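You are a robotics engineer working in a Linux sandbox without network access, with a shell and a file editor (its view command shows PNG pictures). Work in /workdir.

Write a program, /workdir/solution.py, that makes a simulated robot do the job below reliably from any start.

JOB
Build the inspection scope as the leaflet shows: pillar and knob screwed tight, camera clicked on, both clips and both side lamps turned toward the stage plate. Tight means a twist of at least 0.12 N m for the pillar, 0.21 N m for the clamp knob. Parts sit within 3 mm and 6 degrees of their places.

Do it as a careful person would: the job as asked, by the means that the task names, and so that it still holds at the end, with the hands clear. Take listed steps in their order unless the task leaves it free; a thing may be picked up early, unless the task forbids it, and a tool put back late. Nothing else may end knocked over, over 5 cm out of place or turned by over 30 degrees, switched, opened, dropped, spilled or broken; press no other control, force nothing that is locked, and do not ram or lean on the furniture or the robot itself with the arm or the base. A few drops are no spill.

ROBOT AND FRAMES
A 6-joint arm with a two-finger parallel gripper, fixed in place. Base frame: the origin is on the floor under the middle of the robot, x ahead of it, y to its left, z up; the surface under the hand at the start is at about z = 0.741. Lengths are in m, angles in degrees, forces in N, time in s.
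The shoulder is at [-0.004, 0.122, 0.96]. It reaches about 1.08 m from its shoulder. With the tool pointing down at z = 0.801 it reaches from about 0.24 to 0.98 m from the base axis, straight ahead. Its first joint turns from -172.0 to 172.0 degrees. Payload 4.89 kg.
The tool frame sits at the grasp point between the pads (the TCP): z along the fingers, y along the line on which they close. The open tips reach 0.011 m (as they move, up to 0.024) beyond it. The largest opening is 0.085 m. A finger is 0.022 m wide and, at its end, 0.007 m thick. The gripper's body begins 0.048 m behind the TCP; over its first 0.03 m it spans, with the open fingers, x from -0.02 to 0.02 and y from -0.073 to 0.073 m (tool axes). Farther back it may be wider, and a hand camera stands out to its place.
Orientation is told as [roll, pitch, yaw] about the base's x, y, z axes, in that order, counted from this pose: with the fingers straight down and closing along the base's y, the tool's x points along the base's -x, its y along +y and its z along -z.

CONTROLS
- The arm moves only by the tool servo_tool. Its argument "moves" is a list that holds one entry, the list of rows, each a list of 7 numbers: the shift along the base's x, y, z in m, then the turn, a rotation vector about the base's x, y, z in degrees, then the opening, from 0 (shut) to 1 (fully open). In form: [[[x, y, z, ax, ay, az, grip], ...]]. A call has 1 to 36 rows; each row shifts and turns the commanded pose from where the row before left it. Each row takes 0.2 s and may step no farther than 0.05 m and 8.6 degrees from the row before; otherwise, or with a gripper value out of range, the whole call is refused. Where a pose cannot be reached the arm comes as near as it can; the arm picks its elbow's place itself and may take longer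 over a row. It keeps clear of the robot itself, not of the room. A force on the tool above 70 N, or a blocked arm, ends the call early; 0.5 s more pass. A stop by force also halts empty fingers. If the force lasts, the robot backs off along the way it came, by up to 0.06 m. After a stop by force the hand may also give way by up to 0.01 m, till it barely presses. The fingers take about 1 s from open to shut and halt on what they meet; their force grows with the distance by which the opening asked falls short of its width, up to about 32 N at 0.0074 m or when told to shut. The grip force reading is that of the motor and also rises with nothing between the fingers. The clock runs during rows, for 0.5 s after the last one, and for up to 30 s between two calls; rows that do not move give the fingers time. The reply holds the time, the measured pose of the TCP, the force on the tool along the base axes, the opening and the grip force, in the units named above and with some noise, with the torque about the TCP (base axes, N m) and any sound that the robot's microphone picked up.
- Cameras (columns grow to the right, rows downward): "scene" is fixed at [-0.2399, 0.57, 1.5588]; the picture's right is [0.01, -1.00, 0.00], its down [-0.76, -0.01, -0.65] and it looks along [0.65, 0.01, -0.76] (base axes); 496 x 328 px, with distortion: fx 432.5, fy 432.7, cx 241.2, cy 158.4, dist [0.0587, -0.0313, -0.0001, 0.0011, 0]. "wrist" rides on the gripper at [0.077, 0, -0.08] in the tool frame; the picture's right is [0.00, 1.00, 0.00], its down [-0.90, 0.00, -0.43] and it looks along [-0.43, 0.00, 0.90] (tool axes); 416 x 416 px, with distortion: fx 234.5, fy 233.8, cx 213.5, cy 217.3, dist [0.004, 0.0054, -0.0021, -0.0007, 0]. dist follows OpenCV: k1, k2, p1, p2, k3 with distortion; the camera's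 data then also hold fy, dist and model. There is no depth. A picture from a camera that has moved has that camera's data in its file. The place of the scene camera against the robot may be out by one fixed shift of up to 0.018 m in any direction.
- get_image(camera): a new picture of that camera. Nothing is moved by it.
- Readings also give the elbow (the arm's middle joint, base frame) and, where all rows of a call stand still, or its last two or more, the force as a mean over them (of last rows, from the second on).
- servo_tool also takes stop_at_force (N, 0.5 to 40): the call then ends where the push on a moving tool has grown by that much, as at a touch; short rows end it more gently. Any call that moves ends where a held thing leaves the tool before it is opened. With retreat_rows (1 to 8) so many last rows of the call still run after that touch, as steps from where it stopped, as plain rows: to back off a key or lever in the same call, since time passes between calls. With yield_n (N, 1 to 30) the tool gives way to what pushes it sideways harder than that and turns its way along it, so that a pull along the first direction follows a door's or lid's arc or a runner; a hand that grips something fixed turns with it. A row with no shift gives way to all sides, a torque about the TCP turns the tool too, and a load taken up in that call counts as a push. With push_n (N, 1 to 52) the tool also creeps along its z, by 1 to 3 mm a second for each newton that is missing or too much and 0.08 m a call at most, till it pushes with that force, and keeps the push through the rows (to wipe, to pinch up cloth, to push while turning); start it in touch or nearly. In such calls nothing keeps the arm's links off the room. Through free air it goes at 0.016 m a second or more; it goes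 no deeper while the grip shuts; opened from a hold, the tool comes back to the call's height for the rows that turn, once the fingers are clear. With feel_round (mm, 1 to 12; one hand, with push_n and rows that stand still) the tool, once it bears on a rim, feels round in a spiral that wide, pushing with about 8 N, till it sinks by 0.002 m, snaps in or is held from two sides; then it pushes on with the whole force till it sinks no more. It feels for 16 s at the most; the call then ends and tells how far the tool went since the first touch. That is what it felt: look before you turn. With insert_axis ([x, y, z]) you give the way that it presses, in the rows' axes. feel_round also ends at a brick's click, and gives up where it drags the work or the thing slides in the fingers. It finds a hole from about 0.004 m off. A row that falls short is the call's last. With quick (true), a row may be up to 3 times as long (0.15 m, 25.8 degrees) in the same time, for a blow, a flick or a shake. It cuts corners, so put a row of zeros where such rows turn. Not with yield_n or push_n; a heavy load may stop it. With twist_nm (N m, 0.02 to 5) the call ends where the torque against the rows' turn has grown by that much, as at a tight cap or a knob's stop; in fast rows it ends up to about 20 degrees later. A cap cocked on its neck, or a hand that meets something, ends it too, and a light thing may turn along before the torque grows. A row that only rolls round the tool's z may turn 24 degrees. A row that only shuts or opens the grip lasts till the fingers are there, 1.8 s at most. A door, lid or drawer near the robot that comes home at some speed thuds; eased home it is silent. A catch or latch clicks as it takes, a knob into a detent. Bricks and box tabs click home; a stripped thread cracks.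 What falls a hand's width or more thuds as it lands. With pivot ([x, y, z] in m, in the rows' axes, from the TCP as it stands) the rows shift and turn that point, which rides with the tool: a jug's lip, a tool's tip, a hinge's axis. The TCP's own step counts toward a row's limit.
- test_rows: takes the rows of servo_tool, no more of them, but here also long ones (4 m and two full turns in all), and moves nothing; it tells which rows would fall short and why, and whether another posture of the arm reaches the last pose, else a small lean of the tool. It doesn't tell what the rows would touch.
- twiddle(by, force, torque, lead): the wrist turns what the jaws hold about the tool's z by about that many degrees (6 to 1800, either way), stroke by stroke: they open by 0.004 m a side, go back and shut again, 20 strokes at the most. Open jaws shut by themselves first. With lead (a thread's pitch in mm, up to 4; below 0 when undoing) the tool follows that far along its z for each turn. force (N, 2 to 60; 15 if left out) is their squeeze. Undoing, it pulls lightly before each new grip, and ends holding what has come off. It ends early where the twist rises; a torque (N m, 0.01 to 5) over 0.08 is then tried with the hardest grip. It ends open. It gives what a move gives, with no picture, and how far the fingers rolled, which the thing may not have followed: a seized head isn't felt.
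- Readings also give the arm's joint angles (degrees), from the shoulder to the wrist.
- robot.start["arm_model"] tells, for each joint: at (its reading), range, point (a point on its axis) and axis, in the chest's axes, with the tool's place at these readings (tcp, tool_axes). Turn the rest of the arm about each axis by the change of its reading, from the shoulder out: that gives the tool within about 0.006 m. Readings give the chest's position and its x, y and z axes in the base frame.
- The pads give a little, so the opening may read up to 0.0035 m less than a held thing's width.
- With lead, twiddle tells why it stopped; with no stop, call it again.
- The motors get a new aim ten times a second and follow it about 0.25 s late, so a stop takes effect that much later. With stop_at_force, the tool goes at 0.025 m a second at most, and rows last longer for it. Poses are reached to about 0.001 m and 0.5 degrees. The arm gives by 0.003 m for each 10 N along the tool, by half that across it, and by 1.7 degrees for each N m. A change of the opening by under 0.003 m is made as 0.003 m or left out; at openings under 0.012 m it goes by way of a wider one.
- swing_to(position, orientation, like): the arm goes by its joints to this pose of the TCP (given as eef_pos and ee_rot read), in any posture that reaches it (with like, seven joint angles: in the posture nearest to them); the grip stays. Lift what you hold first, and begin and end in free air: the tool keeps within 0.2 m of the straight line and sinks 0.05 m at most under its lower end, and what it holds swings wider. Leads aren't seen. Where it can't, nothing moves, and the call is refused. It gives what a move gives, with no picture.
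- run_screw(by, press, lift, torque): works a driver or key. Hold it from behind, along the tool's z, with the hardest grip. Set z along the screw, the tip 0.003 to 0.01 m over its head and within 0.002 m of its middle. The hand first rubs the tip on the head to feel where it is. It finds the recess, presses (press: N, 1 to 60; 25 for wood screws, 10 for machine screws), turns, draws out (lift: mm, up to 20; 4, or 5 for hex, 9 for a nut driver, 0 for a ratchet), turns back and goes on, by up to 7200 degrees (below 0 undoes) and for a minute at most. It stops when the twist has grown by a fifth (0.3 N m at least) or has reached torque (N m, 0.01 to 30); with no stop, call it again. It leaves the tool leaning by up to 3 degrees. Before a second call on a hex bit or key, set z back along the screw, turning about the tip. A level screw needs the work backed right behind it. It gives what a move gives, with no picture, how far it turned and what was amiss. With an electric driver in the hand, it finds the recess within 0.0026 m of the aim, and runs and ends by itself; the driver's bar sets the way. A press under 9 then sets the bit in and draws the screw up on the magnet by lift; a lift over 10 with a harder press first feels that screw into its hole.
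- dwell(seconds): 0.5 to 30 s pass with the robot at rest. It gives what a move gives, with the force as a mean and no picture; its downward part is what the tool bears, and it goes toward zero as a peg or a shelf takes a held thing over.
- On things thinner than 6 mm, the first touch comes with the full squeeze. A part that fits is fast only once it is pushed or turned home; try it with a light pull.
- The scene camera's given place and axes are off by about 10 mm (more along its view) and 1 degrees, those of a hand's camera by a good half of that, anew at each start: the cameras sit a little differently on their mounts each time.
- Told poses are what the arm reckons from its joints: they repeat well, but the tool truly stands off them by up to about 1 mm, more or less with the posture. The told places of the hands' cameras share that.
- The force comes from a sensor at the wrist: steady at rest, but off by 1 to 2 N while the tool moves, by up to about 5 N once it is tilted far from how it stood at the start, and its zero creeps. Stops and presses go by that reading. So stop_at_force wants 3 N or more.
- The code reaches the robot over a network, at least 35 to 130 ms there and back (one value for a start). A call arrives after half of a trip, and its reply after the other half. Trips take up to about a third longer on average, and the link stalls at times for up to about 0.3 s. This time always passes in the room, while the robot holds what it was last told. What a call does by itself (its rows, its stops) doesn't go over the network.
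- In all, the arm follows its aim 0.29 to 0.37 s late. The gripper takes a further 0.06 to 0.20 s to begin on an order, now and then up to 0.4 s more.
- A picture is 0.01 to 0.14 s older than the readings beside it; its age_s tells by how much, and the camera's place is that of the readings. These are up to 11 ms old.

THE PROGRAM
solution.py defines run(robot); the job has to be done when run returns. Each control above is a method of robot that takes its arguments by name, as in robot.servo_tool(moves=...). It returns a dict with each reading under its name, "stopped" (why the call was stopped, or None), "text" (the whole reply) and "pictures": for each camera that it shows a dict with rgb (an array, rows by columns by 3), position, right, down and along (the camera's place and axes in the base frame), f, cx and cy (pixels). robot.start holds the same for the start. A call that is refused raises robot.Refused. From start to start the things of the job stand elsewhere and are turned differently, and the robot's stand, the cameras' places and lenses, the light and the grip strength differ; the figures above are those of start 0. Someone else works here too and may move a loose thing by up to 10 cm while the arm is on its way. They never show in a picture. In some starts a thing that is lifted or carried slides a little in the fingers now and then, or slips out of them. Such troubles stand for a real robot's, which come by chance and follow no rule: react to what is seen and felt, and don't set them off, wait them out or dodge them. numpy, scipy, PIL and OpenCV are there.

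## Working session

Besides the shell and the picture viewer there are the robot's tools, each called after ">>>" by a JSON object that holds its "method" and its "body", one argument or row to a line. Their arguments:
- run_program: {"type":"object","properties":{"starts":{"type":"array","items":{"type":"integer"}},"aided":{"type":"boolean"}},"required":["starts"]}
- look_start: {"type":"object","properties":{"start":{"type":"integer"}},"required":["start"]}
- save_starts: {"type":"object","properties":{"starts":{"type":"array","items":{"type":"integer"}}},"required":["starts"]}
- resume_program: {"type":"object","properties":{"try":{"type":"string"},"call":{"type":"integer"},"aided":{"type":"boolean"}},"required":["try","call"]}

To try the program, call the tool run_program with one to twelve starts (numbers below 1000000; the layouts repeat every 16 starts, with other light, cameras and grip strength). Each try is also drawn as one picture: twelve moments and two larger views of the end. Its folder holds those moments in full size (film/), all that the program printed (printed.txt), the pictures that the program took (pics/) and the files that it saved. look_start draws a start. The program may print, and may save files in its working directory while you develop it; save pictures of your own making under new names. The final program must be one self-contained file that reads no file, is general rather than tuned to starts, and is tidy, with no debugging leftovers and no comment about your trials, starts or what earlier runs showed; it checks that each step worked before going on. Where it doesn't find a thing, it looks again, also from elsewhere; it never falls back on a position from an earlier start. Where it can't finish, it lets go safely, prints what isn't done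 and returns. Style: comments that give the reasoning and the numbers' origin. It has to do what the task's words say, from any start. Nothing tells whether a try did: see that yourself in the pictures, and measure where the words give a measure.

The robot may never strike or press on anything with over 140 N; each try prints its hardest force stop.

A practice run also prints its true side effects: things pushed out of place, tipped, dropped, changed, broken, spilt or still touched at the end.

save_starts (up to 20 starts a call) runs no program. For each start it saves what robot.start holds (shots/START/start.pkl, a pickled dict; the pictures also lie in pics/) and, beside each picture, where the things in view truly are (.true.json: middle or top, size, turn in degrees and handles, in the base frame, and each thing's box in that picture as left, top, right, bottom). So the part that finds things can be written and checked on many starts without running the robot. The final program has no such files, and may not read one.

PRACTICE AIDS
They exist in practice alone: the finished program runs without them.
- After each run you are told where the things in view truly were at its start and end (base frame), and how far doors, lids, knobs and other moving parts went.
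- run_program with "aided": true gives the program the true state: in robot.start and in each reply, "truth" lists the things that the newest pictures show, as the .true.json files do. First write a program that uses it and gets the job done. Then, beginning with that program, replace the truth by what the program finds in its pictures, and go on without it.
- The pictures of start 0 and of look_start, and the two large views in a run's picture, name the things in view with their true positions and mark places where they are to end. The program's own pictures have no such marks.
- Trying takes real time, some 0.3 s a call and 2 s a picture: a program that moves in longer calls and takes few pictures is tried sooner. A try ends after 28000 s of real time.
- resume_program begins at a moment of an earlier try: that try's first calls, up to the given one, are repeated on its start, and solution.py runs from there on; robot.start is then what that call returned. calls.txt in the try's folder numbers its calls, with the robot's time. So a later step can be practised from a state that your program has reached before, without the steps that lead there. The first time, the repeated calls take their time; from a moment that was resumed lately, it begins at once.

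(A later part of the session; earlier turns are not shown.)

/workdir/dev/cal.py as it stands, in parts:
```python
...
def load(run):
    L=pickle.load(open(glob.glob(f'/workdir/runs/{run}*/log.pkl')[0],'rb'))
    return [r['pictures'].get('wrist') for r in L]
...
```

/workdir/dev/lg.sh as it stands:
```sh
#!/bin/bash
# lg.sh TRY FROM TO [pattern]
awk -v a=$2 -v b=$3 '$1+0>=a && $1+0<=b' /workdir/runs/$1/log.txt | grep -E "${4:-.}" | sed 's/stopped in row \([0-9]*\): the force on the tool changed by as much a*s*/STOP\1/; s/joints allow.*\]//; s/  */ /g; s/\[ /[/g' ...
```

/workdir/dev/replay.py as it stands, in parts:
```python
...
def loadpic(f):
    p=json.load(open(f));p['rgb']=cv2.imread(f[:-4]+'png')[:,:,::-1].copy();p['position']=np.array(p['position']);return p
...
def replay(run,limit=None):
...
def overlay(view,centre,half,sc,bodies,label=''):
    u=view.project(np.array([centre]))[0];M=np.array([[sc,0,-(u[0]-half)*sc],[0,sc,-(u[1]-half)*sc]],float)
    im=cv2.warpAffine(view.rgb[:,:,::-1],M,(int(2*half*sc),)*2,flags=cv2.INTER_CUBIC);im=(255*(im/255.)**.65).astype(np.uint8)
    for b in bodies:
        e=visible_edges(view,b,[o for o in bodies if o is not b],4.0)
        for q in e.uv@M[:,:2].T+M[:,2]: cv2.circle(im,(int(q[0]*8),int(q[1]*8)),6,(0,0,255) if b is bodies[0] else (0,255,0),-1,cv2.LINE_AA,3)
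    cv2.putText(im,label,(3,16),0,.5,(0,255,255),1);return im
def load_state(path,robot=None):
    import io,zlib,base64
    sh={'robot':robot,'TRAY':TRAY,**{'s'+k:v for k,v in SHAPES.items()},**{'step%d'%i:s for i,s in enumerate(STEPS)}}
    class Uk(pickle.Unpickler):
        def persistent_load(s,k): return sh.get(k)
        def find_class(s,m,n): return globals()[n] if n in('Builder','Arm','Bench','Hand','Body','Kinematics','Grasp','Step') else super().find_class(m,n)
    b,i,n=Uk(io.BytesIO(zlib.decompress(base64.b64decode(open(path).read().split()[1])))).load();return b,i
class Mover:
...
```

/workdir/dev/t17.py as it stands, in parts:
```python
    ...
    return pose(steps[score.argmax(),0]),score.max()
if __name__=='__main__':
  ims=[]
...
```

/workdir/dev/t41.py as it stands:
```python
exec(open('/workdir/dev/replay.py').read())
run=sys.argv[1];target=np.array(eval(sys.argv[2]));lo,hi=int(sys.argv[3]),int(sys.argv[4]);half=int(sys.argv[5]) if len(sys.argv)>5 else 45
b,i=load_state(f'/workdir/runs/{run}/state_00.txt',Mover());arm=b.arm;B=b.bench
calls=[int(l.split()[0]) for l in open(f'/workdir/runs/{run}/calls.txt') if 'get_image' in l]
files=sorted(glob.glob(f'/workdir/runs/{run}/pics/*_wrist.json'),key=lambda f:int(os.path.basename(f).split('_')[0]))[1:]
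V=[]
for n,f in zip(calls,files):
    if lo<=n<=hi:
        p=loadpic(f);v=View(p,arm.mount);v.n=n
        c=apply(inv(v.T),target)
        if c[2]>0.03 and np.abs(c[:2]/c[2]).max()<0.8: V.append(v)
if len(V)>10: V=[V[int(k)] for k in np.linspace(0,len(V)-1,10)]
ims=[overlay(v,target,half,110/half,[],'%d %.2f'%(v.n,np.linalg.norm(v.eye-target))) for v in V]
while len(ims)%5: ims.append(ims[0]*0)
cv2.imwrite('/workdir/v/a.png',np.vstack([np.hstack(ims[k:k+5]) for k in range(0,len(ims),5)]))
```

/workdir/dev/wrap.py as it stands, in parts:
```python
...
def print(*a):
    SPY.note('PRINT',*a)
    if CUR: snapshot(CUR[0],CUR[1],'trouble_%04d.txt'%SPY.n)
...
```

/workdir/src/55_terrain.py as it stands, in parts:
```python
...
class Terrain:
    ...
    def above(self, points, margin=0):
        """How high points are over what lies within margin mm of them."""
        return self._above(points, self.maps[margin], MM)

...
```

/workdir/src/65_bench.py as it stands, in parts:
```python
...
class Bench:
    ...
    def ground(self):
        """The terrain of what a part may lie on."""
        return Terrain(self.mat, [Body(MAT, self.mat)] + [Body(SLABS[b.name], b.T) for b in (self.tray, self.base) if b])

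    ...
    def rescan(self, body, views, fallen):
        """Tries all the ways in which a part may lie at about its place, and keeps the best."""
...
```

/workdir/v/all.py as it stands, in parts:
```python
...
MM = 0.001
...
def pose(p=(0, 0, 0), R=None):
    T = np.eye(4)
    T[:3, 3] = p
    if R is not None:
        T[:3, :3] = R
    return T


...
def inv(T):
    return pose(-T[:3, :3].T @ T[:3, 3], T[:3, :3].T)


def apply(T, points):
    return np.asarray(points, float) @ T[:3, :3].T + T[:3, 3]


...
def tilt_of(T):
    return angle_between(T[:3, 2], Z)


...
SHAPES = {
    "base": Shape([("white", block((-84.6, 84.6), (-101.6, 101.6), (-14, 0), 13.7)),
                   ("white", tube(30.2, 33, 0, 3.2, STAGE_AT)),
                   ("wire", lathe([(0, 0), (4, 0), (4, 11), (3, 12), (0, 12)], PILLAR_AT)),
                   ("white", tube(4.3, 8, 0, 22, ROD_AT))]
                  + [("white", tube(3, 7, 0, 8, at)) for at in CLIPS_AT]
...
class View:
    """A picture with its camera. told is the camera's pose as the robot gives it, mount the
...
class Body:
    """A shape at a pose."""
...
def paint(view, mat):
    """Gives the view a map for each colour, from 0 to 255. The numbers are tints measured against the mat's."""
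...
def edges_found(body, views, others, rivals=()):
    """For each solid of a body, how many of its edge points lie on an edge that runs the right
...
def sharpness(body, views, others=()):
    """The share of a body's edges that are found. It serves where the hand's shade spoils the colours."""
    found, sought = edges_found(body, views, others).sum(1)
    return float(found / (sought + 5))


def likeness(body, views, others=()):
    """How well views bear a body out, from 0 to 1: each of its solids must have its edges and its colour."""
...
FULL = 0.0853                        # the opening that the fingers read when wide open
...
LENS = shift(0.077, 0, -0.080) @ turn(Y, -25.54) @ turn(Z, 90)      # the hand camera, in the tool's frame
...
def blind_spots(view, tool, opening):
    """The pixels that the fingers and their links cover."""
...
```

```bash
cd /workdir && dev/lg.sh 028_start45 475 506 . 150; echo; dev/lg.sh 028_start39 373 720 'plan|examine|PRINT|STOP|conf' 130 | head -70
```

```text
475 inspect arm ring lamp 0.55 [0.04 -0.28 0.5 0.26 0.03 -0.72]
475 ===== 11 lamp t=1298 cpu=126 MB=338
479 examine lamp True 0.60 [-0.21 -0.48 0.45 -0.05 -0.03 -0.07] tilt 90 [183. 62. 7.]
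485 examine lamp True 0.63 [0.11 0.13 -0.13 -0.02 -0.36 0.07] tilt 90 [-87. 65. 8.]
485 PRINT lamp: things have moved
489 examine lamp True 0.56 [-0.1 0.12 -0.24 -0.07 0.11 0.14] tilt 90 [183. 62. 7.]
495 examine lamp True 0.64 [-0.17 0.29 -0.03 0.08 0.16 -0.01] tilt 90 [-87. 65. 8.]
495 PRINT lamp: things have moved
499 examine lamp True 0.58 [0.24 0.3 -0.2 0.17 -0.12 -0.13] tilt 90 [183. 62. 7.]
505 examine lamp True 0.64 [0.13 0.08 -0.14 0.05 0.03 -0.02] tilt 90 [-87. 65. 8.]
505 PRINT lamp: things have moved

373 confirm clip True 0.70 [0.18 -0.43 0.22 -0.59 -0.22 0.45]
379 examine clip True 0.56 [-0.47 -0.28 1.08 0.21 0.26 1.17] tilt 154 [-305. -101. 6.]
379 plan clip 0.1 lean 1/1 False [3. 0. 19.5]
400 examine clip True 0.56 [-0.11 -0.53 0.32 -0.18 0.2 -0.22] tilt 154 [-305. -100. 6.]
400 plan clip 0.1 lean 1/1 False [3. 0.01 19.5 ]
421 examine clip True 0.56 [-0.52 -0.18 -0.1 -0.28 0.33 -0.11] tilt 154 [-305. -100. 6.]
421 plan clip 0.1 lean 1/1 False [3. -0.02 20. ]
442 examine clip True 0.57 [0.41 -0.15 0.62 0.07 0.33 -0.47] tilt 154 [-306. -99. 5.]
442 plan clip 0.1 lean 1/1 False [3. 0. 19.5]
463 examine clip True 0.55 [-0.29 -0.24 0.08 0.11 0.48 -0.05] tilt 154 [-305. -100. 6.]
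463 plan clip 0.1 lean 1/1 False [3. -0. 19.5]
484 examine clip True 0.55 [-0.33 -0.35 -0.06 -0.4 0.31 -0.33] tilt 154 [-305. -100. 6.]
484 plan clip 0.1 lean 1/1 False [3. -0. 20.]
505 examine clip True 0.55 [0.01 -0.49 -0.02 -0.11 0.44 -0.21] tilt 154 [-306. -100. 6.]
505 plan clip 0.1 lean 1/1 False [3. 0. 20.]
526 examine clip True 0.55 [0.38 -0.47 0.52 -0.07 0.11 -0.17] tilt 154 [-306. -101. 6.]
526 plan clip 0.1 lean 1/1 False [3. 0.01 19.5 ]
547 examine clip True 0.57 [-0.31 -0.3 -0.01 -0.33 0.45 -0.53] tilt 154 [-306. -100. 6.]
547 plan clip 0.1 lean 1/1 False [3. 0.01 20. ]
568 examine clip True 0.55 [0.19 -0.33 0.65 -0.03 0.26 -0.3 ] tilt 154 [-306. -100. 6.]
568 plan clip 0.1 lean 1/1 False [3. -0.01 19.5 ]
589 examine clip True 0.54 [-0.31 -0.53 0.26 -0.28 0.24 -0.07] tilt 154 [-306. -100. 6.]
589 plan clip 0.1 lean 1/1 False [3. -0. 19.5]
610 examine clip True 0.56 [0.12 -0.24 0.27 -0.04 0.48 -0.46] tilt 154 [-306. -100. 6.]
610 plan clip 0.1 lean 0/1 False [3. 0. 19.5]
631 examine clip True 0.57 [-0.79 -0.27 -0.34 -0.16 0.1 -0.39] tilt 154 [-305. -100. 6.]
631 plan clip 0.1 lean 1/1 False [3. -0. 20.]
652 examine clip True 0.56 [0.18 -0.4 0.17 -0.03 0.14 -0.22] tilt 154 [-305. -100. 6.]
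652 plan clip 0.1 lean 1/1 False [3. -0. 19.5]
673 examine clip True 0.57 [-0.43 -0.31 -0.02 -0.37 0.43 -0.47] tilt 154 [-305. -100. 6.]
673 plan clip 0.1 lean 1/1 False [3. 0. 20.]
694 examine clip True 0.56 [-0.07 -0.48 0.18 -0.2 0.19 -0.12] tilt 154 [-305. -100. 6.]
694 plan clip 0.1 lean 1/1 False [3. -0.01 19.5 ]
```

```bash
cd /workdir && cat src/60_motion.py
```

```text
# ---------------------------------------------------------------- moving and looking

class Trouble(Exception):
    """Something did not go as planned; the step at hand has to look again."""


class NoWay(Trouble):
    """The arm can't get there; it has not moved."""


class Hopeless(Exception):
    """The job can't go on."""


def told_pose(reading):
    return pose(reading["eef_pos"], Rotation.from_euler("xyz", reading["ee_rot"], degrees=True).as_matrix()) @ DOWN


def orientations():
    """Tool orientations to choose viewpoints from: all spins, leaning by up to 40 degrees."""
    leans = [np.eye(4)] + [turn(turn(Z, a)[:3, 0], lean) for lean in (20, 40) for a in range(0, 360, 45)]
    return np.array([(lean @ turn(Z, spin) @ DOWN)[:3, :3] for lean in leans for spin in range(0, 360, 20)])


class Arm:
    ORIENTATIONS = orientations()

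    def __init__(self, robot):
        self.robot, self.reading = robot, robot.start
        self.kinematics = Kinematics(robot.start)
        self.aim = self.tool                  # the commanded pose, from which rows go on
        self.asked = FULL                     # the commanded opening
        self.load = np.zeros((0, 3))          # points of what is held, in the tool's frame
        self.in_hand = None                   # its pose in that frame
        self.mount = np.eye(4)                # how the hand camera sits, against its told place
        self.offsets = []                     # told camera places against those that follow from the tool's
        self.chance = np.random.default_rng(0)

    @property
    def tool(self):
        return told_pose(self.reading)

    @property
    def opening(self):
        return self.reading["gripper_width"]

    def picture(self):
        """A view from the hand camera. Its told places stand off the tool's by a small fixed shift."""
        picture = dict(self.robot.get_image(camera="wrist")["pictures"]["wrist"])
        self.offsets.append(picture["position"] - (self.tool @ LENS)[:3, 3])
        picture["position"] = picture["position"] - np.median(self.offsets, axis=0)
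        view = View(picture, self.mount)
        view.tool, view.opening = view.told @ inv(LENS), self.opening
        view.blind = blind_spots(view, view.tool, view.opening)
        return view

    def took(self, reading):
        """Notes the reply of a control that leaves the tool at a place of its own finding."""
        self.reading = reading
        self.aim = self.tool
        return reading

    def follow(self, poses, rest=0, **options):
        """Sends the tool through poses, one a row, and then rests for some rows. Gives the reason
        for an early stop, or None."""
        poses = list(poses)
        poses += (poses[-1:] or [self.aim]) * rest
        grip = float(np.clip(self.asked / FULL, 0, 1))
        size = -(-len(poses) // -(-len(poses) // 36))       # even shares, 36 rows at the most
        for first in range(0, len(poses), size):
            rows, before = [], self.aim
            for T in poses[first:first + size]:
                spin = Rotation.from_matrix(T[:3, :3] @ self.aim[:3, :3].T).as_rotvec(degrees=True)
                rows.append([*map(float, T[:3, 3] - self.aim[:3, 3]), *map(float, spin), grip])
                self.aim = T
            try:
                self.reading = self.robot.servo_tool(moves=[rows], **options)
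            except self.robot.Refused as refusal:
                self.aim = before
                raise Trouble(str(refusal)) from None
            if self.reading["stopped"]:
                self.aim = self.tool
                return self.reading["stopped"]
        return None

    def line(self, goal, step=0.015, rest=0, **options):
        """Goes straight to a pose, step metres a row."""
        start, way = self.aim, goal[:3, 3] - self.aim[:3, 3]
        spin = Rotation.from_matrix(goal[:3, :3] @ start[:3, :3].T).as_rotvec()
        rows = max(1, int(np.ceil(max(np.linalg.norm(way) / step, np.linalg.norm(spin) / min(0.14, step / 0.15)))))
        t = np.arange(1, rows + 1)[:, None] / rows
        return self.follow(poses_of(start[:3, 3] + t * way, Rotation.from_rotvec(t * spin).as_matrix() @ start[:3, :3]),
                           rest, **options)

    def recentre(self):
        """The joints stick and slip by some 0.5 mm, and a stop leaves the aim uncertain. Counting half
        of the gap between tool and aim as lasting removes a steady error without chasing the chance one."""
        self.aim = twisted(self.aim, step_between(self.aim, self.tool) / 2)

    def feel(self):
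        """The force on the tool and the torque about the TCP, after rows that stood still."""
        return np.r_[self.reading.get("mean force", self.reading["wrist_force"]), self.reading["wrist_torque"]]

    def heard(self, sound):
        return any(line.startswith("heard") and sound in line for line in self.reading["text"].splitlines())

    def grip(self, opening, rest=1):
        self.asked = min(opening, FULL)
        return self.follow([], 1 + rest)

    def _legs(self, a, b):
        """Lists of corners for ways from a to b, the plainest first: straight; up, over and down,
        drawn in toward the robot where the reach asks for it; then ways by chance."""
        yield [a, b]
        for draw_in in (0, 0.04, 0.1, 0.2):
            for rise in (0, 0.02, 0.05, 0.09, 0.14, 0.2, 0.28):
                a2, b2 = a.copy(), b.copy()
                for c in (a2, b2):
                    c[1:3] = min(c[1], max(a[1], b[1]) - draw_in), max(a[2], b[2]) + rise
                yield [a, a2, b2, b]
        for _ in range(500):
            up = np.array([0, 0, 1.0, 0, 0, 0])
            a2, b2 = (c + up * self.chance.uniform(0, 0.2) for c in (a, b))
            vias = [c + (d - c) * self.chance.uniform(0, 0.6, 6) + self.chance.normal(0, (0.1, 0.06, 0.03, 0.2, 0.2, 0.2))
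                    for c, d in ((a2, b2), (b2, a2))]
            for c in vias:
                c[2] = max(c[2], self.chance.uniform(0.9, 1.15))
            yield [a, a2, *vias, b2, b]

    def _rows(self, corners, step, degrees):
        """Poses along the legs, easing in and out so that the lagging arm does not cut the corners."""
        rows = []
        for a, b in zip(corners, corners[1:]):
            probe = self.kinematics.poses(np.linspace(a, b, 11))
            size = 10 * max(np.linalg.norm(np.diff(probe[:, :3, 3], axis=0), axis=1).max() / step,
                            turn_between(probe[1:], probe[:-1]).max() / degrees)
            if size > 1e-3:
                t = np.linspace(0, 1, 3 + int(1.5 * size))[1:, None]
                rows.append(a + (b - a) * (t - 0.5 * np.sin(2 * np.pi * t) / (2 * np.pi)))
        return self.kinematics.poses(np.concatenate(rows or [corners[-1][None]]))

    def _passable(self, corners, terrain, points):
        T = self._rows(corners, 0.018, 6)
        ends = self.kinematics.poses(np.array([corners[0], corners[-1]]))
        away = np.min([np.linalg.norm(T[:, :2, 3] - e[:2, 3], axis=1) + 0.15 * np.radians(turn_between(T, e))
                       for e in ends], axis=0)
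        possible = np.isfinite(self.kinematics.strain(T, terrain))
        leaving = np.linalg.norm(T[:, :3, 3] - ends[0, :3, 3], axis=1) + away < 0.02      # it may start at a limit
        if not (possible | leaving).all() or np.abs(np.diff(self.kinematics.solve(T)[2])).max(initial=0) > 30:
            return False
        leaving |= (away < MM) & (T[:, 2, 3] >= ends[0, 2, 3]) & (np.linalg.norm(T[:, :2, 3] - ends[0, :2, 3], axis=1) < MM)
        # Going straight up is always free. The margin grows with the sideways travel from either end.
        level = np.searchsorted(terrain.MARGINS, 0.3 * away / MM)
        return all(terrain.clears(T[(level == k) & ~leaving], points, margin, margin).all()
                   for k, margin in enumerate((0,) + terrain.MARGINS))

    def is_free(self, terrain):
        points = np.concatenate(hand_points(round(self.opening / MM)))
        return np.isfinite(self.kinematics.strain(self.aim[None], terrain))[0] and terrain.clears(self.aim[None], points, 15, 15)[0]

    def route(self, goal, terrain):
        """Rows that take the hand and its load to a pose, clear of everything; None if none are found."""
        fingers, rest = hand_points(round(self.opening / MM))
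        points = np.r_[fingers[::3], rest[::2], self.load]
        for corners in self._legs(self.kinematics.coordinates(self.aim), self.kinematics.coordinates(goal)):
            if self._passable(corners, terrain, points):
                return self._rows(corners, 0.046, 8.2)
        return None

    def travel(self, goal, terrain, exact=True):
        rows = self.route(goal, terrain)
        if rows is None:
            raise NoWay("no free way for the arm")
        stop = self.follow(rows, rest=2)
        if stop:
            raise Trouble(stop)
        if np.linalg.norm(self.tool[:3, 3] - goal[:3, 3]) > 5 * MM or turn_between(self.tool, goal) > 3:
            self.aim = self.tool
            if exact:
                raise Trouble("the arm fell short")

    def look(self, target, distance, terrain, like=None, where=(0.0, -0.2), apart=(), size=0.03):
        """Takes a view of a target from about a distance, the tool oriented about like a given pose.
        where: the target's place in the picture (tangents right and down); apart: views to
        differ from; size: the target's radius, within which nothing counts as hiding it."""
        like = self.aim if like is None else like
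        R = np.r_[like[None, :3, :3], self.ORIENTATIONS]
        options = [(ray, further, cost + 4 * (further - 1)) for further in (1, 1.25, 1.6, 2.1)
                   for ray, cost in ((where, 0), ((0.45, -0.3), 0.7), ((-0.45, -0.3), 0.7), ((0, -0.6), 0.7), ((0, 0.1), 0.7))]
        sights = np.concatenate([R @ LENS[:3, :3] @ unit([*ray, 1]) for ray, _, _ in options])
        further, cost = (np.repeat([o[k] for o in options], len(R)) for k in (1, 2))
        R = np.tile(R, (len(options), 1, 1))
        eyes = target - sights * (distance * further)[:, None]
        T = poses_of(eyes - R @ LENS[:3, 3], R)
        cost = cost + turn_between(T, like) / 25 + self.kinematics.strain(T, terrain)
        cost += np.maximum(0.5 + sights[:, 2], 0) * 20                    # no flatter than 30 degrees
        for view in apart:
            cost += np.maximum(40 - np.degrees(np.arccos(np.clip(sights @ unit(target - view.eye), -1, 1))), 0) / 5
        points = np.concatenate([*hand_points(round(self.opening / MM)), self.load])[::2]
        tries = 0
        for i in np.argsort(cost)[:np.isfinite(cost).sum()]:
            if terrain.in_sight(eyes[i], target, size) and terrain.clears(T[i:i + 1], points, 15, 20)[0]:
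                if self.route(T[i], terrain) is not None:
                    self.travel(T[i], terrain, exact=False)
                    return self.picture()
                tries += 1
                if tries > 3:
                    break
        raise NoWay("no place to look from")
```

```bash
cd /workdir && dev/lg.sh 028_start36 0 760 'plan|examine|PRINT|conf|recov|heard|left' 140 | grep -v "examine.*False" | tail -32; echo; dev/lg.sh 028_start39 202 373 'plan|examine|PRINT|conf|recov|heard|left' 140 | cut -c1-120
```

```text
198 examine pillar True 0.38 [0.15 -0.16 -0.07 -0.02 0. -3.21] tilt 0 [321. -24. 80.]
198 plan pillar 0.0 lean 0/0 True [0. 0. 106.28]
231 confirm pillar True 0.36 [-0.04 -0.1 0.82 -0.27 0.05 -92.27]
235 examine long sleeve True 0.57 [0.09 -0.35 -0.22 -0.1 -0. 31.31] tilt 0 [223. 51. 30.]
245 examine rod True 0.50 [0.39 0.13 0.92 0.14 -0.01 -2.49] tilt 0 [257. -23. 71.]
245 plan rod 0.7 lean 0/0 True [0. 0. 111.28]
279 confirm rod True 0.44 [-1.19 -0.26 -0.6 0.44 0.78 74.97]
285 examine plate True 0.64 [0.39 0.64 0.09 0.15 0.07 -0.18] tilt 0 [-165. -181. 3.]
285 plan plate 2.8 lean 0/0 True [0. 0. 1.5]
308 confirm plate False 0.62 [-0.42 -0.26 -0.41 0.57 -2.09 -90.57]
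316 examine clip True 0.33 [-1.35 8.6 -0.49 20.48 2.19 -8.17] tilt 90 [-131. -182. 5.]
320 examine ring lamp True 0.57 [-0.09 0.18 0.03 0. -0.01 0.04] tilt 0 [-196. 7. 9.]
326 examine plate True 0.66 [0.12 -0.27 0.21 -1.59 1. 5.99] tilt 0 [-17. -116. 18.]
326 plan plate 11.4 lean 0/0 True [0. 0. 4.]
354 confirm plate True 0.56 [-0.04 0.63 -0.71 -0.21 -0.6 -91.99]
360 examine long sleeve True 0.57 [0.06 -0.06 -0.02 0.03 -0.02 8.73] tilt 0 [223. 51. 30.]
360 plan long sleeve 3.5 lean 39/39 True [3.46 -2. 45.2 ]
391 confirm long sleeve True 0.64 [-0.38 0.53 0.15 0.4 0.16 80.85]
397 examine clip True 0.66 [-0.06 0.64 0.36 0.07 -0.78 -0.73] tilt 5 [103. -75. 10.]
397 plan clip 0.6 lean 4/0 True [0. 0. 9.5]
422 confirm clip True 0.64 [0.51 0.02 -0.16 -0.44 -1.06 0.55]
432 examine clip True 0.31 [0.17 -0.11 0.02 -0.16 -0.45 0.5 ] tilt 90 [-131. -182. 5.]
432 plan clip 3.6 lean 0/0 False [0.13 3. 20. ]
442 travel/carry [300.3 661.6 823.8] F [0. 0.1 -0.5] M [2 -1 -2] w0.0 stopped in row 20: the held thing left the tool; the command
442 PRINT clip: stopped in row 20: the held thing left the tool; the commanded pose is now the measured one
445 confirm clip False 0.34 [-106.7 -47.86 45.94 -28.52 109.12 -108.24]
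726 examine clip True 0.36 [10.5 -3.27 -0.43 -6.6 -9.66 16.25] tilt 6 [-416. 265. 5.]
726 recovered clip
746 examine knob True 0.51 [-0.03 -0.02 -0.12 -0.58 1.03 -7.48] tilt 0 [136. -305. 14.]
746 recovered knob
757 examine clip True 0.38 [0.74 0.03 -0.42 -0. 0.07 -0.52] tilt 6 [-416. 264. 4.]
757 plan clip None True None

202 confirm long sleeve True 0.81 [0.04 -0.07 0.18 0.14 0.06 136.46]
208 examine clip True 0.77 [-0.08 0.04 0.03 -0.41 0.5 -0.43] tilt 14 [52. -245. 8.]
208 plan clip 0.9 lean 13/0 True [0. 0. 9.5]
218 travel/carry [582.5 -57. 851.5] F [-1.1 -0.3 -0.4] M [3 -14 0] w0.0 stopped in row 5: the held thing left the tool; 
218 PRINT clip: stopped in row 5: the held thing left the tool; the commanded pose is now the measured one
221 confirm clip False 0.69 [-26.56 139.18 62.41 -6.43 12.79 55.58]
233 examine clip True 0.75 [-0.25 0.41 0.76 0.1 0.63 -0.18] tilt 14 [53. -247. 8.]
233 recovered clip
239 examine clip True 0.76 [0.37 0.1 -0.27 1.26 -0.02 -0.77] tilt 14 [112. -298. 8.]
239 plan clip 0.9 lean 13/0 True [0. 0. 9.5]
249 travel/carry [542.2 -114.3 852. ] F [0.1 0.3 0. ] M [-5 3 -2] w0.0 stopped in row 6: the held thing left the tool; t
249 PRINT clip: stopped in row 6: the held thing left the tool; the commanded pose is now the measured one
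252 confirm clip False 0.58 [-85.41 190.35 62.72 2.4 11.54 -22.28]
264 examine clip True 0.54 [0.2 -0.36 0.09 0.38 0.13 0.52] tilt 154 [175. -320. 5.]
264 recovered clip
270 examine clip True 0.73 [-0.01 -0.17 0.21 0.2 0.12 -0.1 ] tilt 14 [52. -247. 9.]
270 plan clip 0.9 lean 14/0 True [0. 0. 9.5]
280 travel/carry [582.5 -55.9 853.2] F [-0.7 -0.9 0. ] M [11 -7 3] w0.0 stopped in row 5: the held thing left the tool; 
280 PRINT clip: stopped in row 5: the held thing left the tool; the commanded pose is now the measured one
283 confirm clip False 0.64 [-23.21 139.77 63.15 -4.92 7.62 65.54]
299 examine clip True 0.47 [-4.08 0.16 -0.38 0.46 -0.32 0.12] tilt 90 [41. -245. 5.]
299 recovered clip
309 examine clip True 0.44 [0.19 0.23 -0.35 -0.02 -0.79 -0.2 ] tilt 153 [175. -320. 5.]
309 plan clip 0.8 lean 2/4 False [1.97 0.32 19.5 ]
334 examine clip True 0.46 [0.19 -0.04 0.05 0.03 0.18 -0.18] tilt 90 [41. -245. 5.]
334 plan clip 10.3 lean 49/40 True [-0.13 4. 9. ]
360 confirm clip True 0.66 [0.38 -0.04 -0.35 0.22 -0.75 16.76]
373 confirm clip True 0.70 [0.18 -0.43 0.22 -0.59 -0.22 0.45]
```

```bash
cd /workdir && dev/lg.sh 028_start36 443 730 'examine' 140 | awk '{print $1,$3,$5,$(NF-3),$(NF-2),$(NF-1),$NF}' | tr '\n' ';' | cut -c1-2500; python dev/t41.py 028_start36 "[0.289,0.672,0.747]" 443 730 40; cp v/a.png v/b.png;  python dev/t41.py 028_start36 "[0.325,0.647,0.748]" 300 440 50; python -c "
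import cv2,numpy as np
cv2.imwrite('/workdir/v/a.png',np.vstack([cv2.imread('/workdir/v/b.png'),cv2.imread('/workdir/v/a.png')]))"
```

```text
461 clip 0.28 90 [-171. -190. 4.];469 clip 0.20 90 [-91. -309. -3.];477 clip 0.20 90 [-129. -308. -4.];485 clip 0.19 106 [-358. -311. 4.];507 clip 0.15 90 [43. -309. 5.];515 clip 0.23 108 [84. -308. -3.];523 clip 0.27 90 [-171. -190. 4.];527 clip 0.06 90 [231. -70. 8.];535 clip 0.16 90 [279. -308. -0.];555 clip 0.06 154 [283. -365. 2.];563 clip 0.28 90 [-172. -190. 4.];567 clip 0.06 154 [177. -345. 2.];587 clip 0.30 90 [-171. -190. 5.];603 clip 0.11 90 [232. -69. 11.];621 clip 0.24 72 [480. 184. 3.];642 clip 0.30 90 [-171. -191. 4.];646 clip 0.06 154 [472. -130. 2.];654 clip 0.19 75 [380. -18. 5.];674 clip 0.28 90 [-172. -191. 4.];682 clip 0.28 90 [-172. -190. 4.];690 clip 0.11 90 [-459. 9. 2.];707 clip 0.04 14 [-90. -67. 20.];726 clip 0.36 6 [-416. 265. 5.];730 knob 0.01 0 [57. -271. 14.];
```

View /workdir/v/a.png

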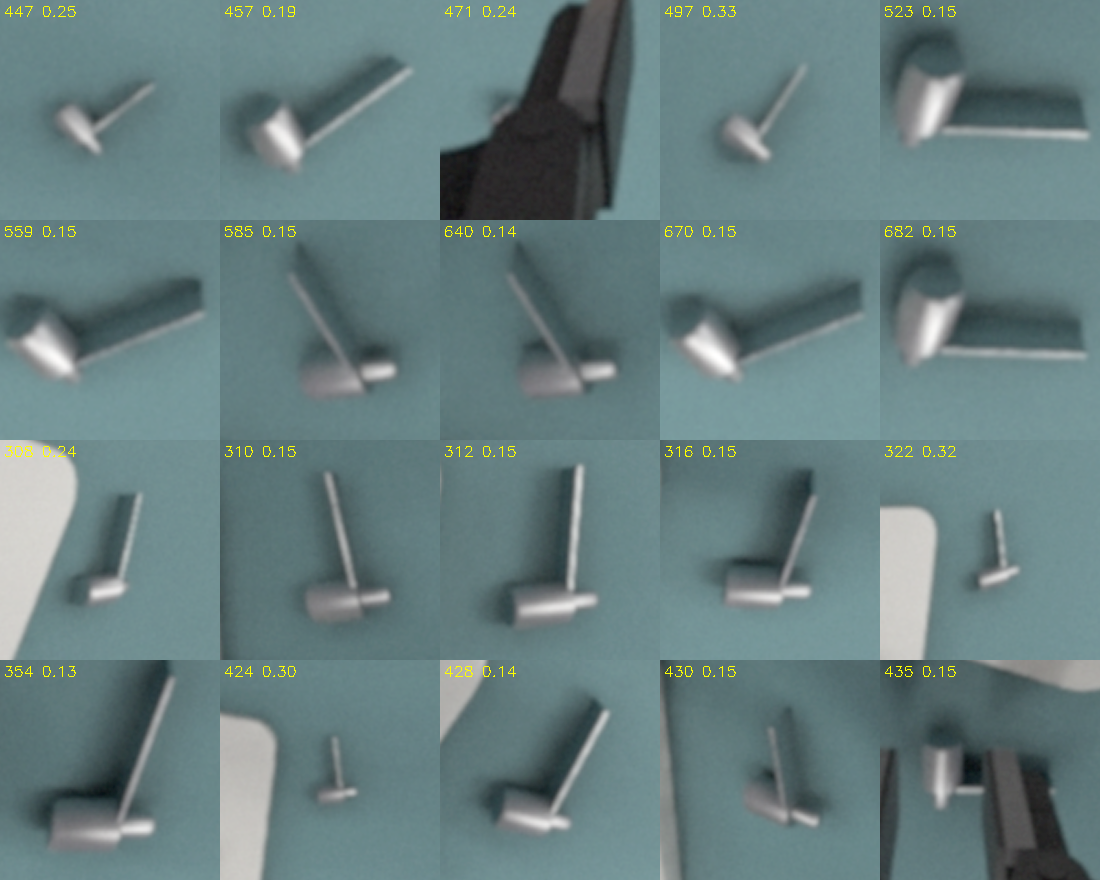

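```bash
cd /workdir && cat > dev/t42.py <<'E'
# collect examined clips: refit them in their close views, and keep the views and poses
exec(open('/workdir/dev/replay.py').read())
import re
out=[]
for d in sorted(glob.glob('/workdir/runs/02[678]_*')):
    run=os.path.basename(d);L=open(d+'/log.txt').read().split('\n')
    ev=[]
    for k,l in enumerate(L):
        m=re.match(r'(\d+) examine clip (True|False) ([\d.]+) \[.*\] tilt (\d+) \[(.*)\]',l)
        if m: ev.append((int(m[1]),m[2]=='True',float(m[3]),int(m[4]),np.array(m[5].split(),float)))
    if not ev: continue
    b,i=load_state(d+'/state_00.txt',Mover());arm=b.arm;B=b.bench
    lines=[l.split() for l in open(d+'/calls.txt')];calls=[int(l[0]) for l in lines if l[-1]=='get_image']
    files=sorted(glob.glob(d+'/pics/*_wrist.json'),key=lambda f:int(os.path.basename(f).split('_')[0]))[1:]
    keep=[]
    for n,ok,like,tilt,p in ev:
        if like<0.15 or like>0.5 and tilt<60: continue
        if sum(np.linalg.norm(p-q)<8 for q in keep)>1: continue
        keep.append(p);target=apply(B.mat,p*MM);V=[]
        for c,f in list(zip(calls,files))[::-1]:
            if n-8<c<=n:
                pic=loadpic(f);pic['position']=pic['position']-np.median(arm.offsets,axis=0);v=View(pic,arm.mount);v.tool,v.opening=v.told@inv(LENS),FULL
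                if np.linalg.norm(v.eye-target)>0.2: break
                v.blind=blind_spots(v,v.tool,v.opening);V.append(paint(v,B.tint));v.file=f
        if len(V)<2: continue
        x=Body(SHAPES['clip'],pose(target-SHAPES['clip'].middle),'clip');x.likeness=0;B.loose=[];B.rescan(x,V,True)
        print(run,n,ok,like,tilt,p,len(V),'%.2f %d'%(x.likeness,tilt_of(x.T)),flush=True)
        out.append(dict(run=run,n=n,like=like,T=x.T,files=[v.file for v in V],mount=arm.mount,off=np.median(arm.offsets,axis=0),tint=B.tint,p=p,ground=float(B.ground().above(apply(x.T,x.shape.sparse)).min())))
pickle.dump(out,open('/workdir/v/clips.pkl','wb'))
E
time python dev/t42.py > v/t42.txt 2>&1; wc -l v/t42.txt; tail -3 v/t42.txt; cat src/55_terrain.py
```

```text
63 v/t42.txt
028_start48 296 True 0.45 90 [ -46. -244.    5.] 4 0.43 90
028_start56 359 True 0.5 90 [ 164. -143.   10.] 4 0.48 89
028_start56 384 True 0.53 90 [-139. -249.    5.] 4 0.51 89


# ---------------------------------------------------------------- what is in the way

class Terrain:
    """The height of all that stands on the bench, on a millimetre grid in the mat's frame, and the
    same with everything grown by margins. What is clear of it stays clear when lifted straight up.
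    unknown: the height of things not yet found, which may be anywhere on the bench."""
    LOW, SIZE = np.array([-0.62, -0.46]), (900, 1200)
    MARGINS = (1, 3, 7, 15, 25)

    def __init__(self, mat, bodies, unknown=-1.0):
        self.back = inv(mat)
        tri = np.concatenate([apply(self.back @ b.T, b.shape.triangles) for b in bodies])
        tri = tri[np.cross(tri[:, 1] - tri[:, 0], tri[:, 2] - tri[:, 0])[:, 2] > 1e-10]
        tops = tri[:, :, 2].max(1)
        cells = np.round((tri[:, :, :2] - self.LOW) / MM * 16).astype(np.int32)
        height = np.full(self.SIZE, -MAT_THICKNESS, np.float32)
        for i in np.argsort(tops):
            cv2.fillConvexPoly(height, cells[i], float(tops[i]), shift=4)
        self.known = height.copy()
        height[60:860] = np.maximum(height[60:860], unknown)
        self.maps = {0: height}
        for margin in range(1, self.MARGINS[-1] + 1):       # crosses and squares by turns grow it roundly
            height = cv2.dilate(height, cv2.getStructuringElement((cv2.MORPH_RECT, cv2.MORPH_CROSS)[margin % 2], (3, 3)))
            if margin in self.MARGINS:
                self.maps[margin] = height
        # The lowest place for the middle of a link: a ball of 46 mm, and 10 mm to spare.
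        r2 = 0.053 ** 2 - ((np.indices((23, 23)) - 11) ** 2).sum(0) * (5 * MM) ** 2
        self.for_links = ndimage.grey_dilation(self.maps[3][::5, ::5], footprint=r2 > 0,
                                               structure=np.sqrt(np.maximum(r2, 0)), mode="nearest")

    def _above(self, points, heights, pitch):
        p = apply(self.back, points)
        column = np.clip((p[..., 0] - self.LOW[0]) / pitch + 0.5, 0, heights.shape[1] - 1).astype(int)
        row = np.clip((p[..., 1] - self.LOW[1]) / pitch + 0.5, 0, heights.shape[0] - 1).astype(int)
        return p[..., 2] - heights[row, column]

    def above(self, points, margin=0):
        """How high points are over what lies within margin mm of them."""
        return self._above(points, self.maps[margin], MM)

    def carrying(self, shape, T):
        """The pose T of a shape, raised or lowered onto the ground that lies under most of it."""
        points = apply(T, shape.skin[::3])
        return moved(T, Z * (np.median(points[:, 2] - self.above(points)) - apply(T, shape.corners)[:, 2].min()))

    def link_gap(self, balls):
        return self._above(balls, self.for_links, 5 * MM).min(-1)

    def clears(self, T, points, margin, height):
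        """For each pose, whether its points keep margin mm to the side and height mm over everything."""
        return self.above(spread_out(T, points), margin).min(1) > height * MM

    def in_sight(self, eye, target, near):
        """Whether nothing stands between the eye and the last stretch, near, before the target."""
        ray = target + unit(eye - target) * np.arange(near, np.linalg.norm(eye - target), 3 * MM)[:, None]
        return bool(self._above(ray, self.known, MM).min(initial=1) > 0)
real	3m12.489s
user	3m13.838s
sys	0m1.743s
```

```bash
cd /workdir && cat > dev/t43.py <<'E'
exec(open('/workdir/dev/replay.py').read())
D=pickle.load(open('/workdir/v/clips.pkl','rb'));ims=[]
def views(d):
    V=[]
    for f in d['files']:
        pic=loadpic(f);pic['position']=pic['position']-d['off'];v=View(pic,d['mount']);v.tool,v.opening=v.told@inv(LENS),FULL
        v.blind=blind_spots(v,v.tool,v.opening);V.append(paint(v,d['tint']))
    return V
if __name__=='__main__':
  for k,d in enumerate(D):
    V=views(d);x=Body(SHAPES['clip'],d['T'],'clip')
    e=edges_found(x,V,[]);L=likeness(x,V)
    ims.append(overlay(V[0],x.middle,45,1.4,[x],'%d %.2f %.2f'%(k,L,sharpness(x,V))))
    cv2.putText(ims[-1],'%.2f %.2f g%.0f'%(*(e[0]/(e[1]+3)),d['ground']*1000),(3,120),0,.42,(0,255,255),1)
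  while len(ims)%9: ims.append(ims[0]*0)
  cv2.imwrite('/workdir/v/a.png',np.vstack([np.hstack(ims[k:k+9]) for k in range(0,len(ims),9)]))
E
python dev/t43.py; cat src/40_fit.py | sed -n 1,175p
```

```text
# ---------------------------------------------------------------- pictures, and fitting shapes to them

class View:
    """A picture with its camera. told is the camera's pose as the robot gives it, mount the
    correction to that, and blind the pixels that the fingers cover."""

    def __init__(self, picture, mount=None, blind=None):
        axes = np.array([picture["right"], picture["down"], picture["along"]], float).T
        self.told = pose(picture["position"], Rotation.from_matrix(axes).as_matrix())
        self.T = self.told if mount is None else self.told @ mount
        self.rgb = np.asarray(picture["rgb"], np.uint8)
        self.focal = np.array([picture["f"], picture.get("fy", picture["f"])], float)
        self.centre = np.array([picture["cx"], picture["cy"]], float) - 0.5      # counted from pixel middles
        self.dist = np.array(picture.get("dist", np.zeros(5)), float)
        self.smooth = cv2.GaussianBlur(self.rgb.astype(np.float32), (0, 0), 0.6)
        self.blind = np.zeros(self.rgb.shape[:2], bool) if blind is None else blind
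        self.drawn = {}

    @property
    def eye(self):
        return self.T[:3, 3]

    def ridges(self):
        """For eight directions, how clearly an edge runs across that direction near each pixel."""
        level = self.smooth.mean(2, keepdims=True) + 25
        gx, gy = (cv2.Sobel(self.smooth, -1, k, 1 - k) / 8 / level for k in (1, 0))
        power = np.array([((gx * np.cos(a) + gy * np.sin(a)) ** 2).sum(2) for a in np.arange(8) * np.pi / 8])
        maps = power / (power + 3 * np.roll(power, 4, 0) + 0.05 ** 2) * ~self.blind
        return np.array([cv2.GaussianBlur(m, (0, 0), 1.1) for m in maps.astype(np.float32)], np.float16)

    def pixels(self, c):
        """Pixels of points given in the camera's frame."""
        depth = np.maximum(c[..., 2], 1e-3)
        x, y = np.clip(c[..., 0] / depth, -1.8, 1.8), np.clip(c[..., 1] / depth, -1.8, 1.8)
        k1, k2, p1, p2, k3 = self.dist
        r = np.minimum(x * x + y * y, 2.2)
        g = 1 + r * (k1 + r * (k2 + r * k3))
        return np.stack([x * g + 2 * p1 * x * y + p2 * (r + 2 * x * x),
                         y * g + 2 * p2 * x * y + p1 * (r + 2 * y * y)], -1) * self.focal + self.centre

    def project(self, points):
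        return self.pixels(apply(inv(self.T), points))

    def shows(self, uv, border=3):
        h, w = self.blind.shape
        u, v = np.round(uv[..., 0]).astype(int), np.round(uv[..., 1]).astype(int)
        inside = (u >= border) & (u < w - border) & (v >= border) & (v < h - border)
        return inside & ~self.blind[np.clip(v, 0, h - 1), np.clip(u, 0, w - 1)]


def sample(image, uv):
    """The image's values at an array of pixel places."""
    flat = uv.reshape(-1, 2).astype(np.float32)
    padded = np.r_[flat, np.zeros((-len(flat) % 512 + 512, 2), np.float32)].reshape(-1, 512, 2)
    values = cv2.remap(image, padded, None, cv2.INTER_LINEAR, borderMode=cv2.BORDER_REPLICATE)
    return values.reshape((-1,) + image.shape[2:])[:len(flat)].reshape(uv.shape[:-1] + image.shape[2:])


class Body:
    """A shape at a pose."""

    def __init__(self, shape, T, name=""):
        self.shape, self.T, self.name = shape, T, name
        self.likeness, self.doubted = 0.0, False
        self.stops = 0                  # how often it was put down on its way

    @property
    def middle(self):
        return apply(self.T, self.shape.middle)

    def hides(self, eye, points):
        back = inv(self.T)
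        return self.shape.hides(apply(back, eye), apply(back, points))


class Edges:
    """The edge points of a body that a view shows: index into the shape, pixel, normal in the
    picture (outward on the outline), and whether the point is on an outline."""

    def __init__(self, index, uv, normal, outline):
        self.index, self.uv, self.normal, self.outline = index, uv, normal, outline


def visible_edges(view, body, others=(), spacing=2.5):
    s, C = body.shape, inv(view.T) @ body.T
    eye = inv(C)[:3, 3]
    sight = eye - s.points
    front1, front2 = (sight * s.n1).sum(1) > 0, (sight * s.n2).sum(1) > 0
    i = np.nonzero((front1 != front2) | (s.sharp & front1 & front2))[0]
    c = apply(C, s.points[i])
    uv = view.pixels(c)
    along = view.pixels(c + s.tangents[i] @ C[:3, :3].T * 0.1 * MM) - uv
    size = np.linalg.norm(along, axis=1) * s.lengths[i] / (0.1 * MM)
    keep = (s.lottery[i] < size / spacing) & view.shows(uv) & (c[:, 2] > 0.02)
    keep[keep] = ~s.hides(eye, s.points[i[keep]])
    for other in others:
        keep[keep] = ~other.hides(view.eye, apply(body.T, s.points[i[keep]]))
    i, c, uv, along = i[keep], c[keep], uv[keep], unit(along[keep])
    normal = np.c_[along[:, 1], -along[:, 0]]
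    outward = view.pixels(c + (s.n1[i] + s.n2[i]) @ C[:3, :3].T * 0.1 * MM) - uv
    normal *= np.where((normal * outward).sum(1) < 0, -1.0, 1.0)[:, None]
    return Edges(i, uv, normal, (front1 != front2)[i])


def claimed(view, e, others):
    """Which edge points lie along an edge of one of the other bodies, and so prove nothing."""
    taken = np.zeros(len(e.uv), bool)
    for other in others:
        key = id(other.shape), (inv(view.T) @ other.T).tobytes()
        if key not in view.drawn:
            theirs = visible_edges(view, other, spacing=1.5)
            view.drawn[key] = cKDTree(theirs.uv), np.r_[theirs.normal, [(0, 0)]]
        tree, normals = view.drawn[key]
        nearest = tree.query(e.uv, distance_upper_bound=2.5)[1]
        taken |= np.abs((normals[nearest] * e.normal).sum(1)) > 0.97
    return taken


def steps_across(view, e, reach):
    """Looks along each edge point's normal. Gives the offsets (pixels) and contrasts of the
    three strongest steps of colour within reach."""
    t = np.arange(-reach - 1.0, reach + 1.01, 0.5)
    line = e.uv[:, None] + e.normal[:, None] * t[None, :, None]
    side = e.normal[:, None, ::-1] * (0.8, -0.8)
    profile = (sample(view.smooth, line + side) + sample(view.smooth, line - side)) / 2
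    slope = np.linalg.norm(profile[:, 2:] - profile[:, :-2], axis=2)
    level = profile[:, 1:-1].mean(2)
    left, mid, right = slope[:, :-2], slope[:, 1:-1], slope[:, 2:]
    contrast = mid / (level[:, 1:-1] + 25.0) * ((mid > left) & (mid >= right)) * view.shows(line[:, 2:-2], 1)
    offset = t[2:-2] + 0.25 * np.clip((left - right) / np.minimum(left - 2 * mid + right, -1e-6), -1, 1)
    best = np.argsort(-contrast, axis=1)[:, :3]
    return np.take_along_axis(offset, best, 1), np.take_along_axis(contrast, best, 1)


class Match:
    """A body's edges in one view, with the steps of colour near them."""

    def __init__(self, view, body, others, reach):
        self.view, self.body = view, body
        self.e = visible_edges(view, body, others)
        self.points = body.shape.points[self.e.index]
        self.offsets, contrast = steps_across(view, self.e, reach)
        self.trust = contrast ** 2 / (contrast ** 2 + 0.07 ** 2)      # grain alone gives about 0.02

    def equations(self, scale):
        """Residuals (pixels) to the likeliest step, their weights, and their derivatives by a
        small step of the body and of the camera, each in its own axes."""
        C = inv(self.view.T) @ self.body.T
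        c = apply(C, self.points)
        shifted = ((self.view.pixels(c) - self.e.uv) * self.e.normal).sum(1)
        residuals = self.offsets - shifted[:, None]
        weights = self.trust / (1 + (residuals / scale) ** 2) ** 2
        k = np.arange(len(c)), weights.argmax(1)
        g = self.e.normal * self.view.focal / c[:, 2:]
        g = np.c_[g, -(g * c[:, :2]).sum(1) / c[:, 2]]
        gb = g @ C[:3, :3]
        return residuals[k], weights[k], np.c_[gb, np.cross(self.points, gb)], -np.c_[g, np.cross(c, g)]


# Neighbouring edge points share their errors, so each counts as if it were good to a pixel only.
def spread(mm, degrees):
    """The weight matrix of a belief about a pose: its spreads along and about the body's axes."""
    return np.diag(1 / np.r_[np.ones(3) * mm * MM, np.radians(np.ones(3) * degrees)] ** 2)


def carried(S):
    """The matrix that turns a small step of a body into that of a frame S riding on it."""
    back = S[:3, :3].T
    return np.block([[back, back @ np.cross(S[:3, 3], np.eye(3))], [np.zeros((3, 3)), back]])


def spread_about(frame, body, mm, degrees):
```

View /workdir/v/a.png

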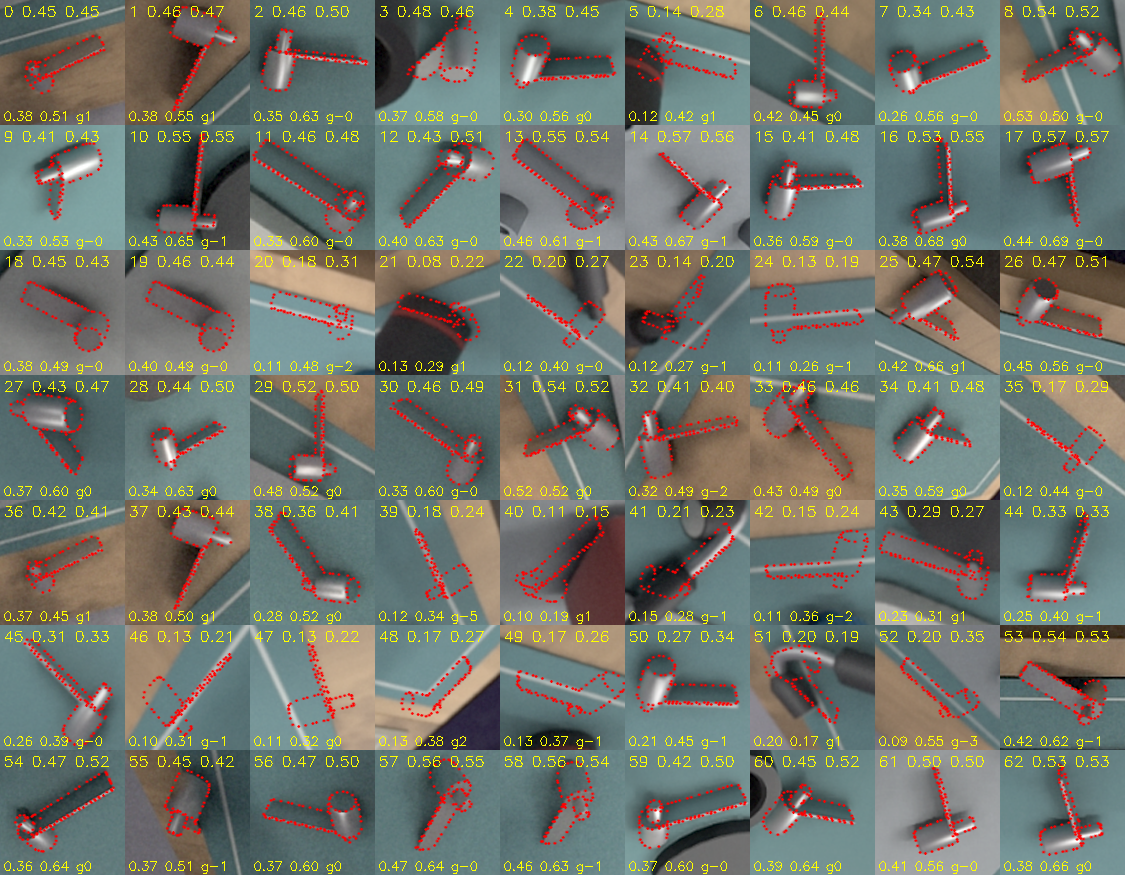

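```bash
cd /workdir && sed -n 44p v/t42.txt; cd runs; python - <<'E'
import cv2,numpy as np,glob,pickle
d=pickle.load(open('/workdir/v/clips.pkl','rb'))[43]
fs=['028_start36/o_0726.png','028_start36/o_0757.png',f"{d['run']}/o_{d['n']:04d}.png",'028_start45/o_0479.png']
ims=[cv2.imread(f) for f in fs]
cv2.imwrite('/workdir/v/a.png',np.hstack(ims))
E
cd ..; cp v/a.png v/b.png; python dev/t41.py 028_start45 "[0.718,0.597,0.749]" 475 486 60;  python -c "
import cv2,numpy as np
a=cv2.imread('/workdir/v/b.png');b=cv2.imread('/workdir/v/a.png')
cv2.imwrite('/workdir/v/a.png',np.vstack([a,np.pad(b,((0,0),(0,a.shape[1]-b.shape[1]),(0,0)))]))"
```

```text
028_start36 143 True 0.39 110 [-128. -182.    6.] 4 0.27 90
```

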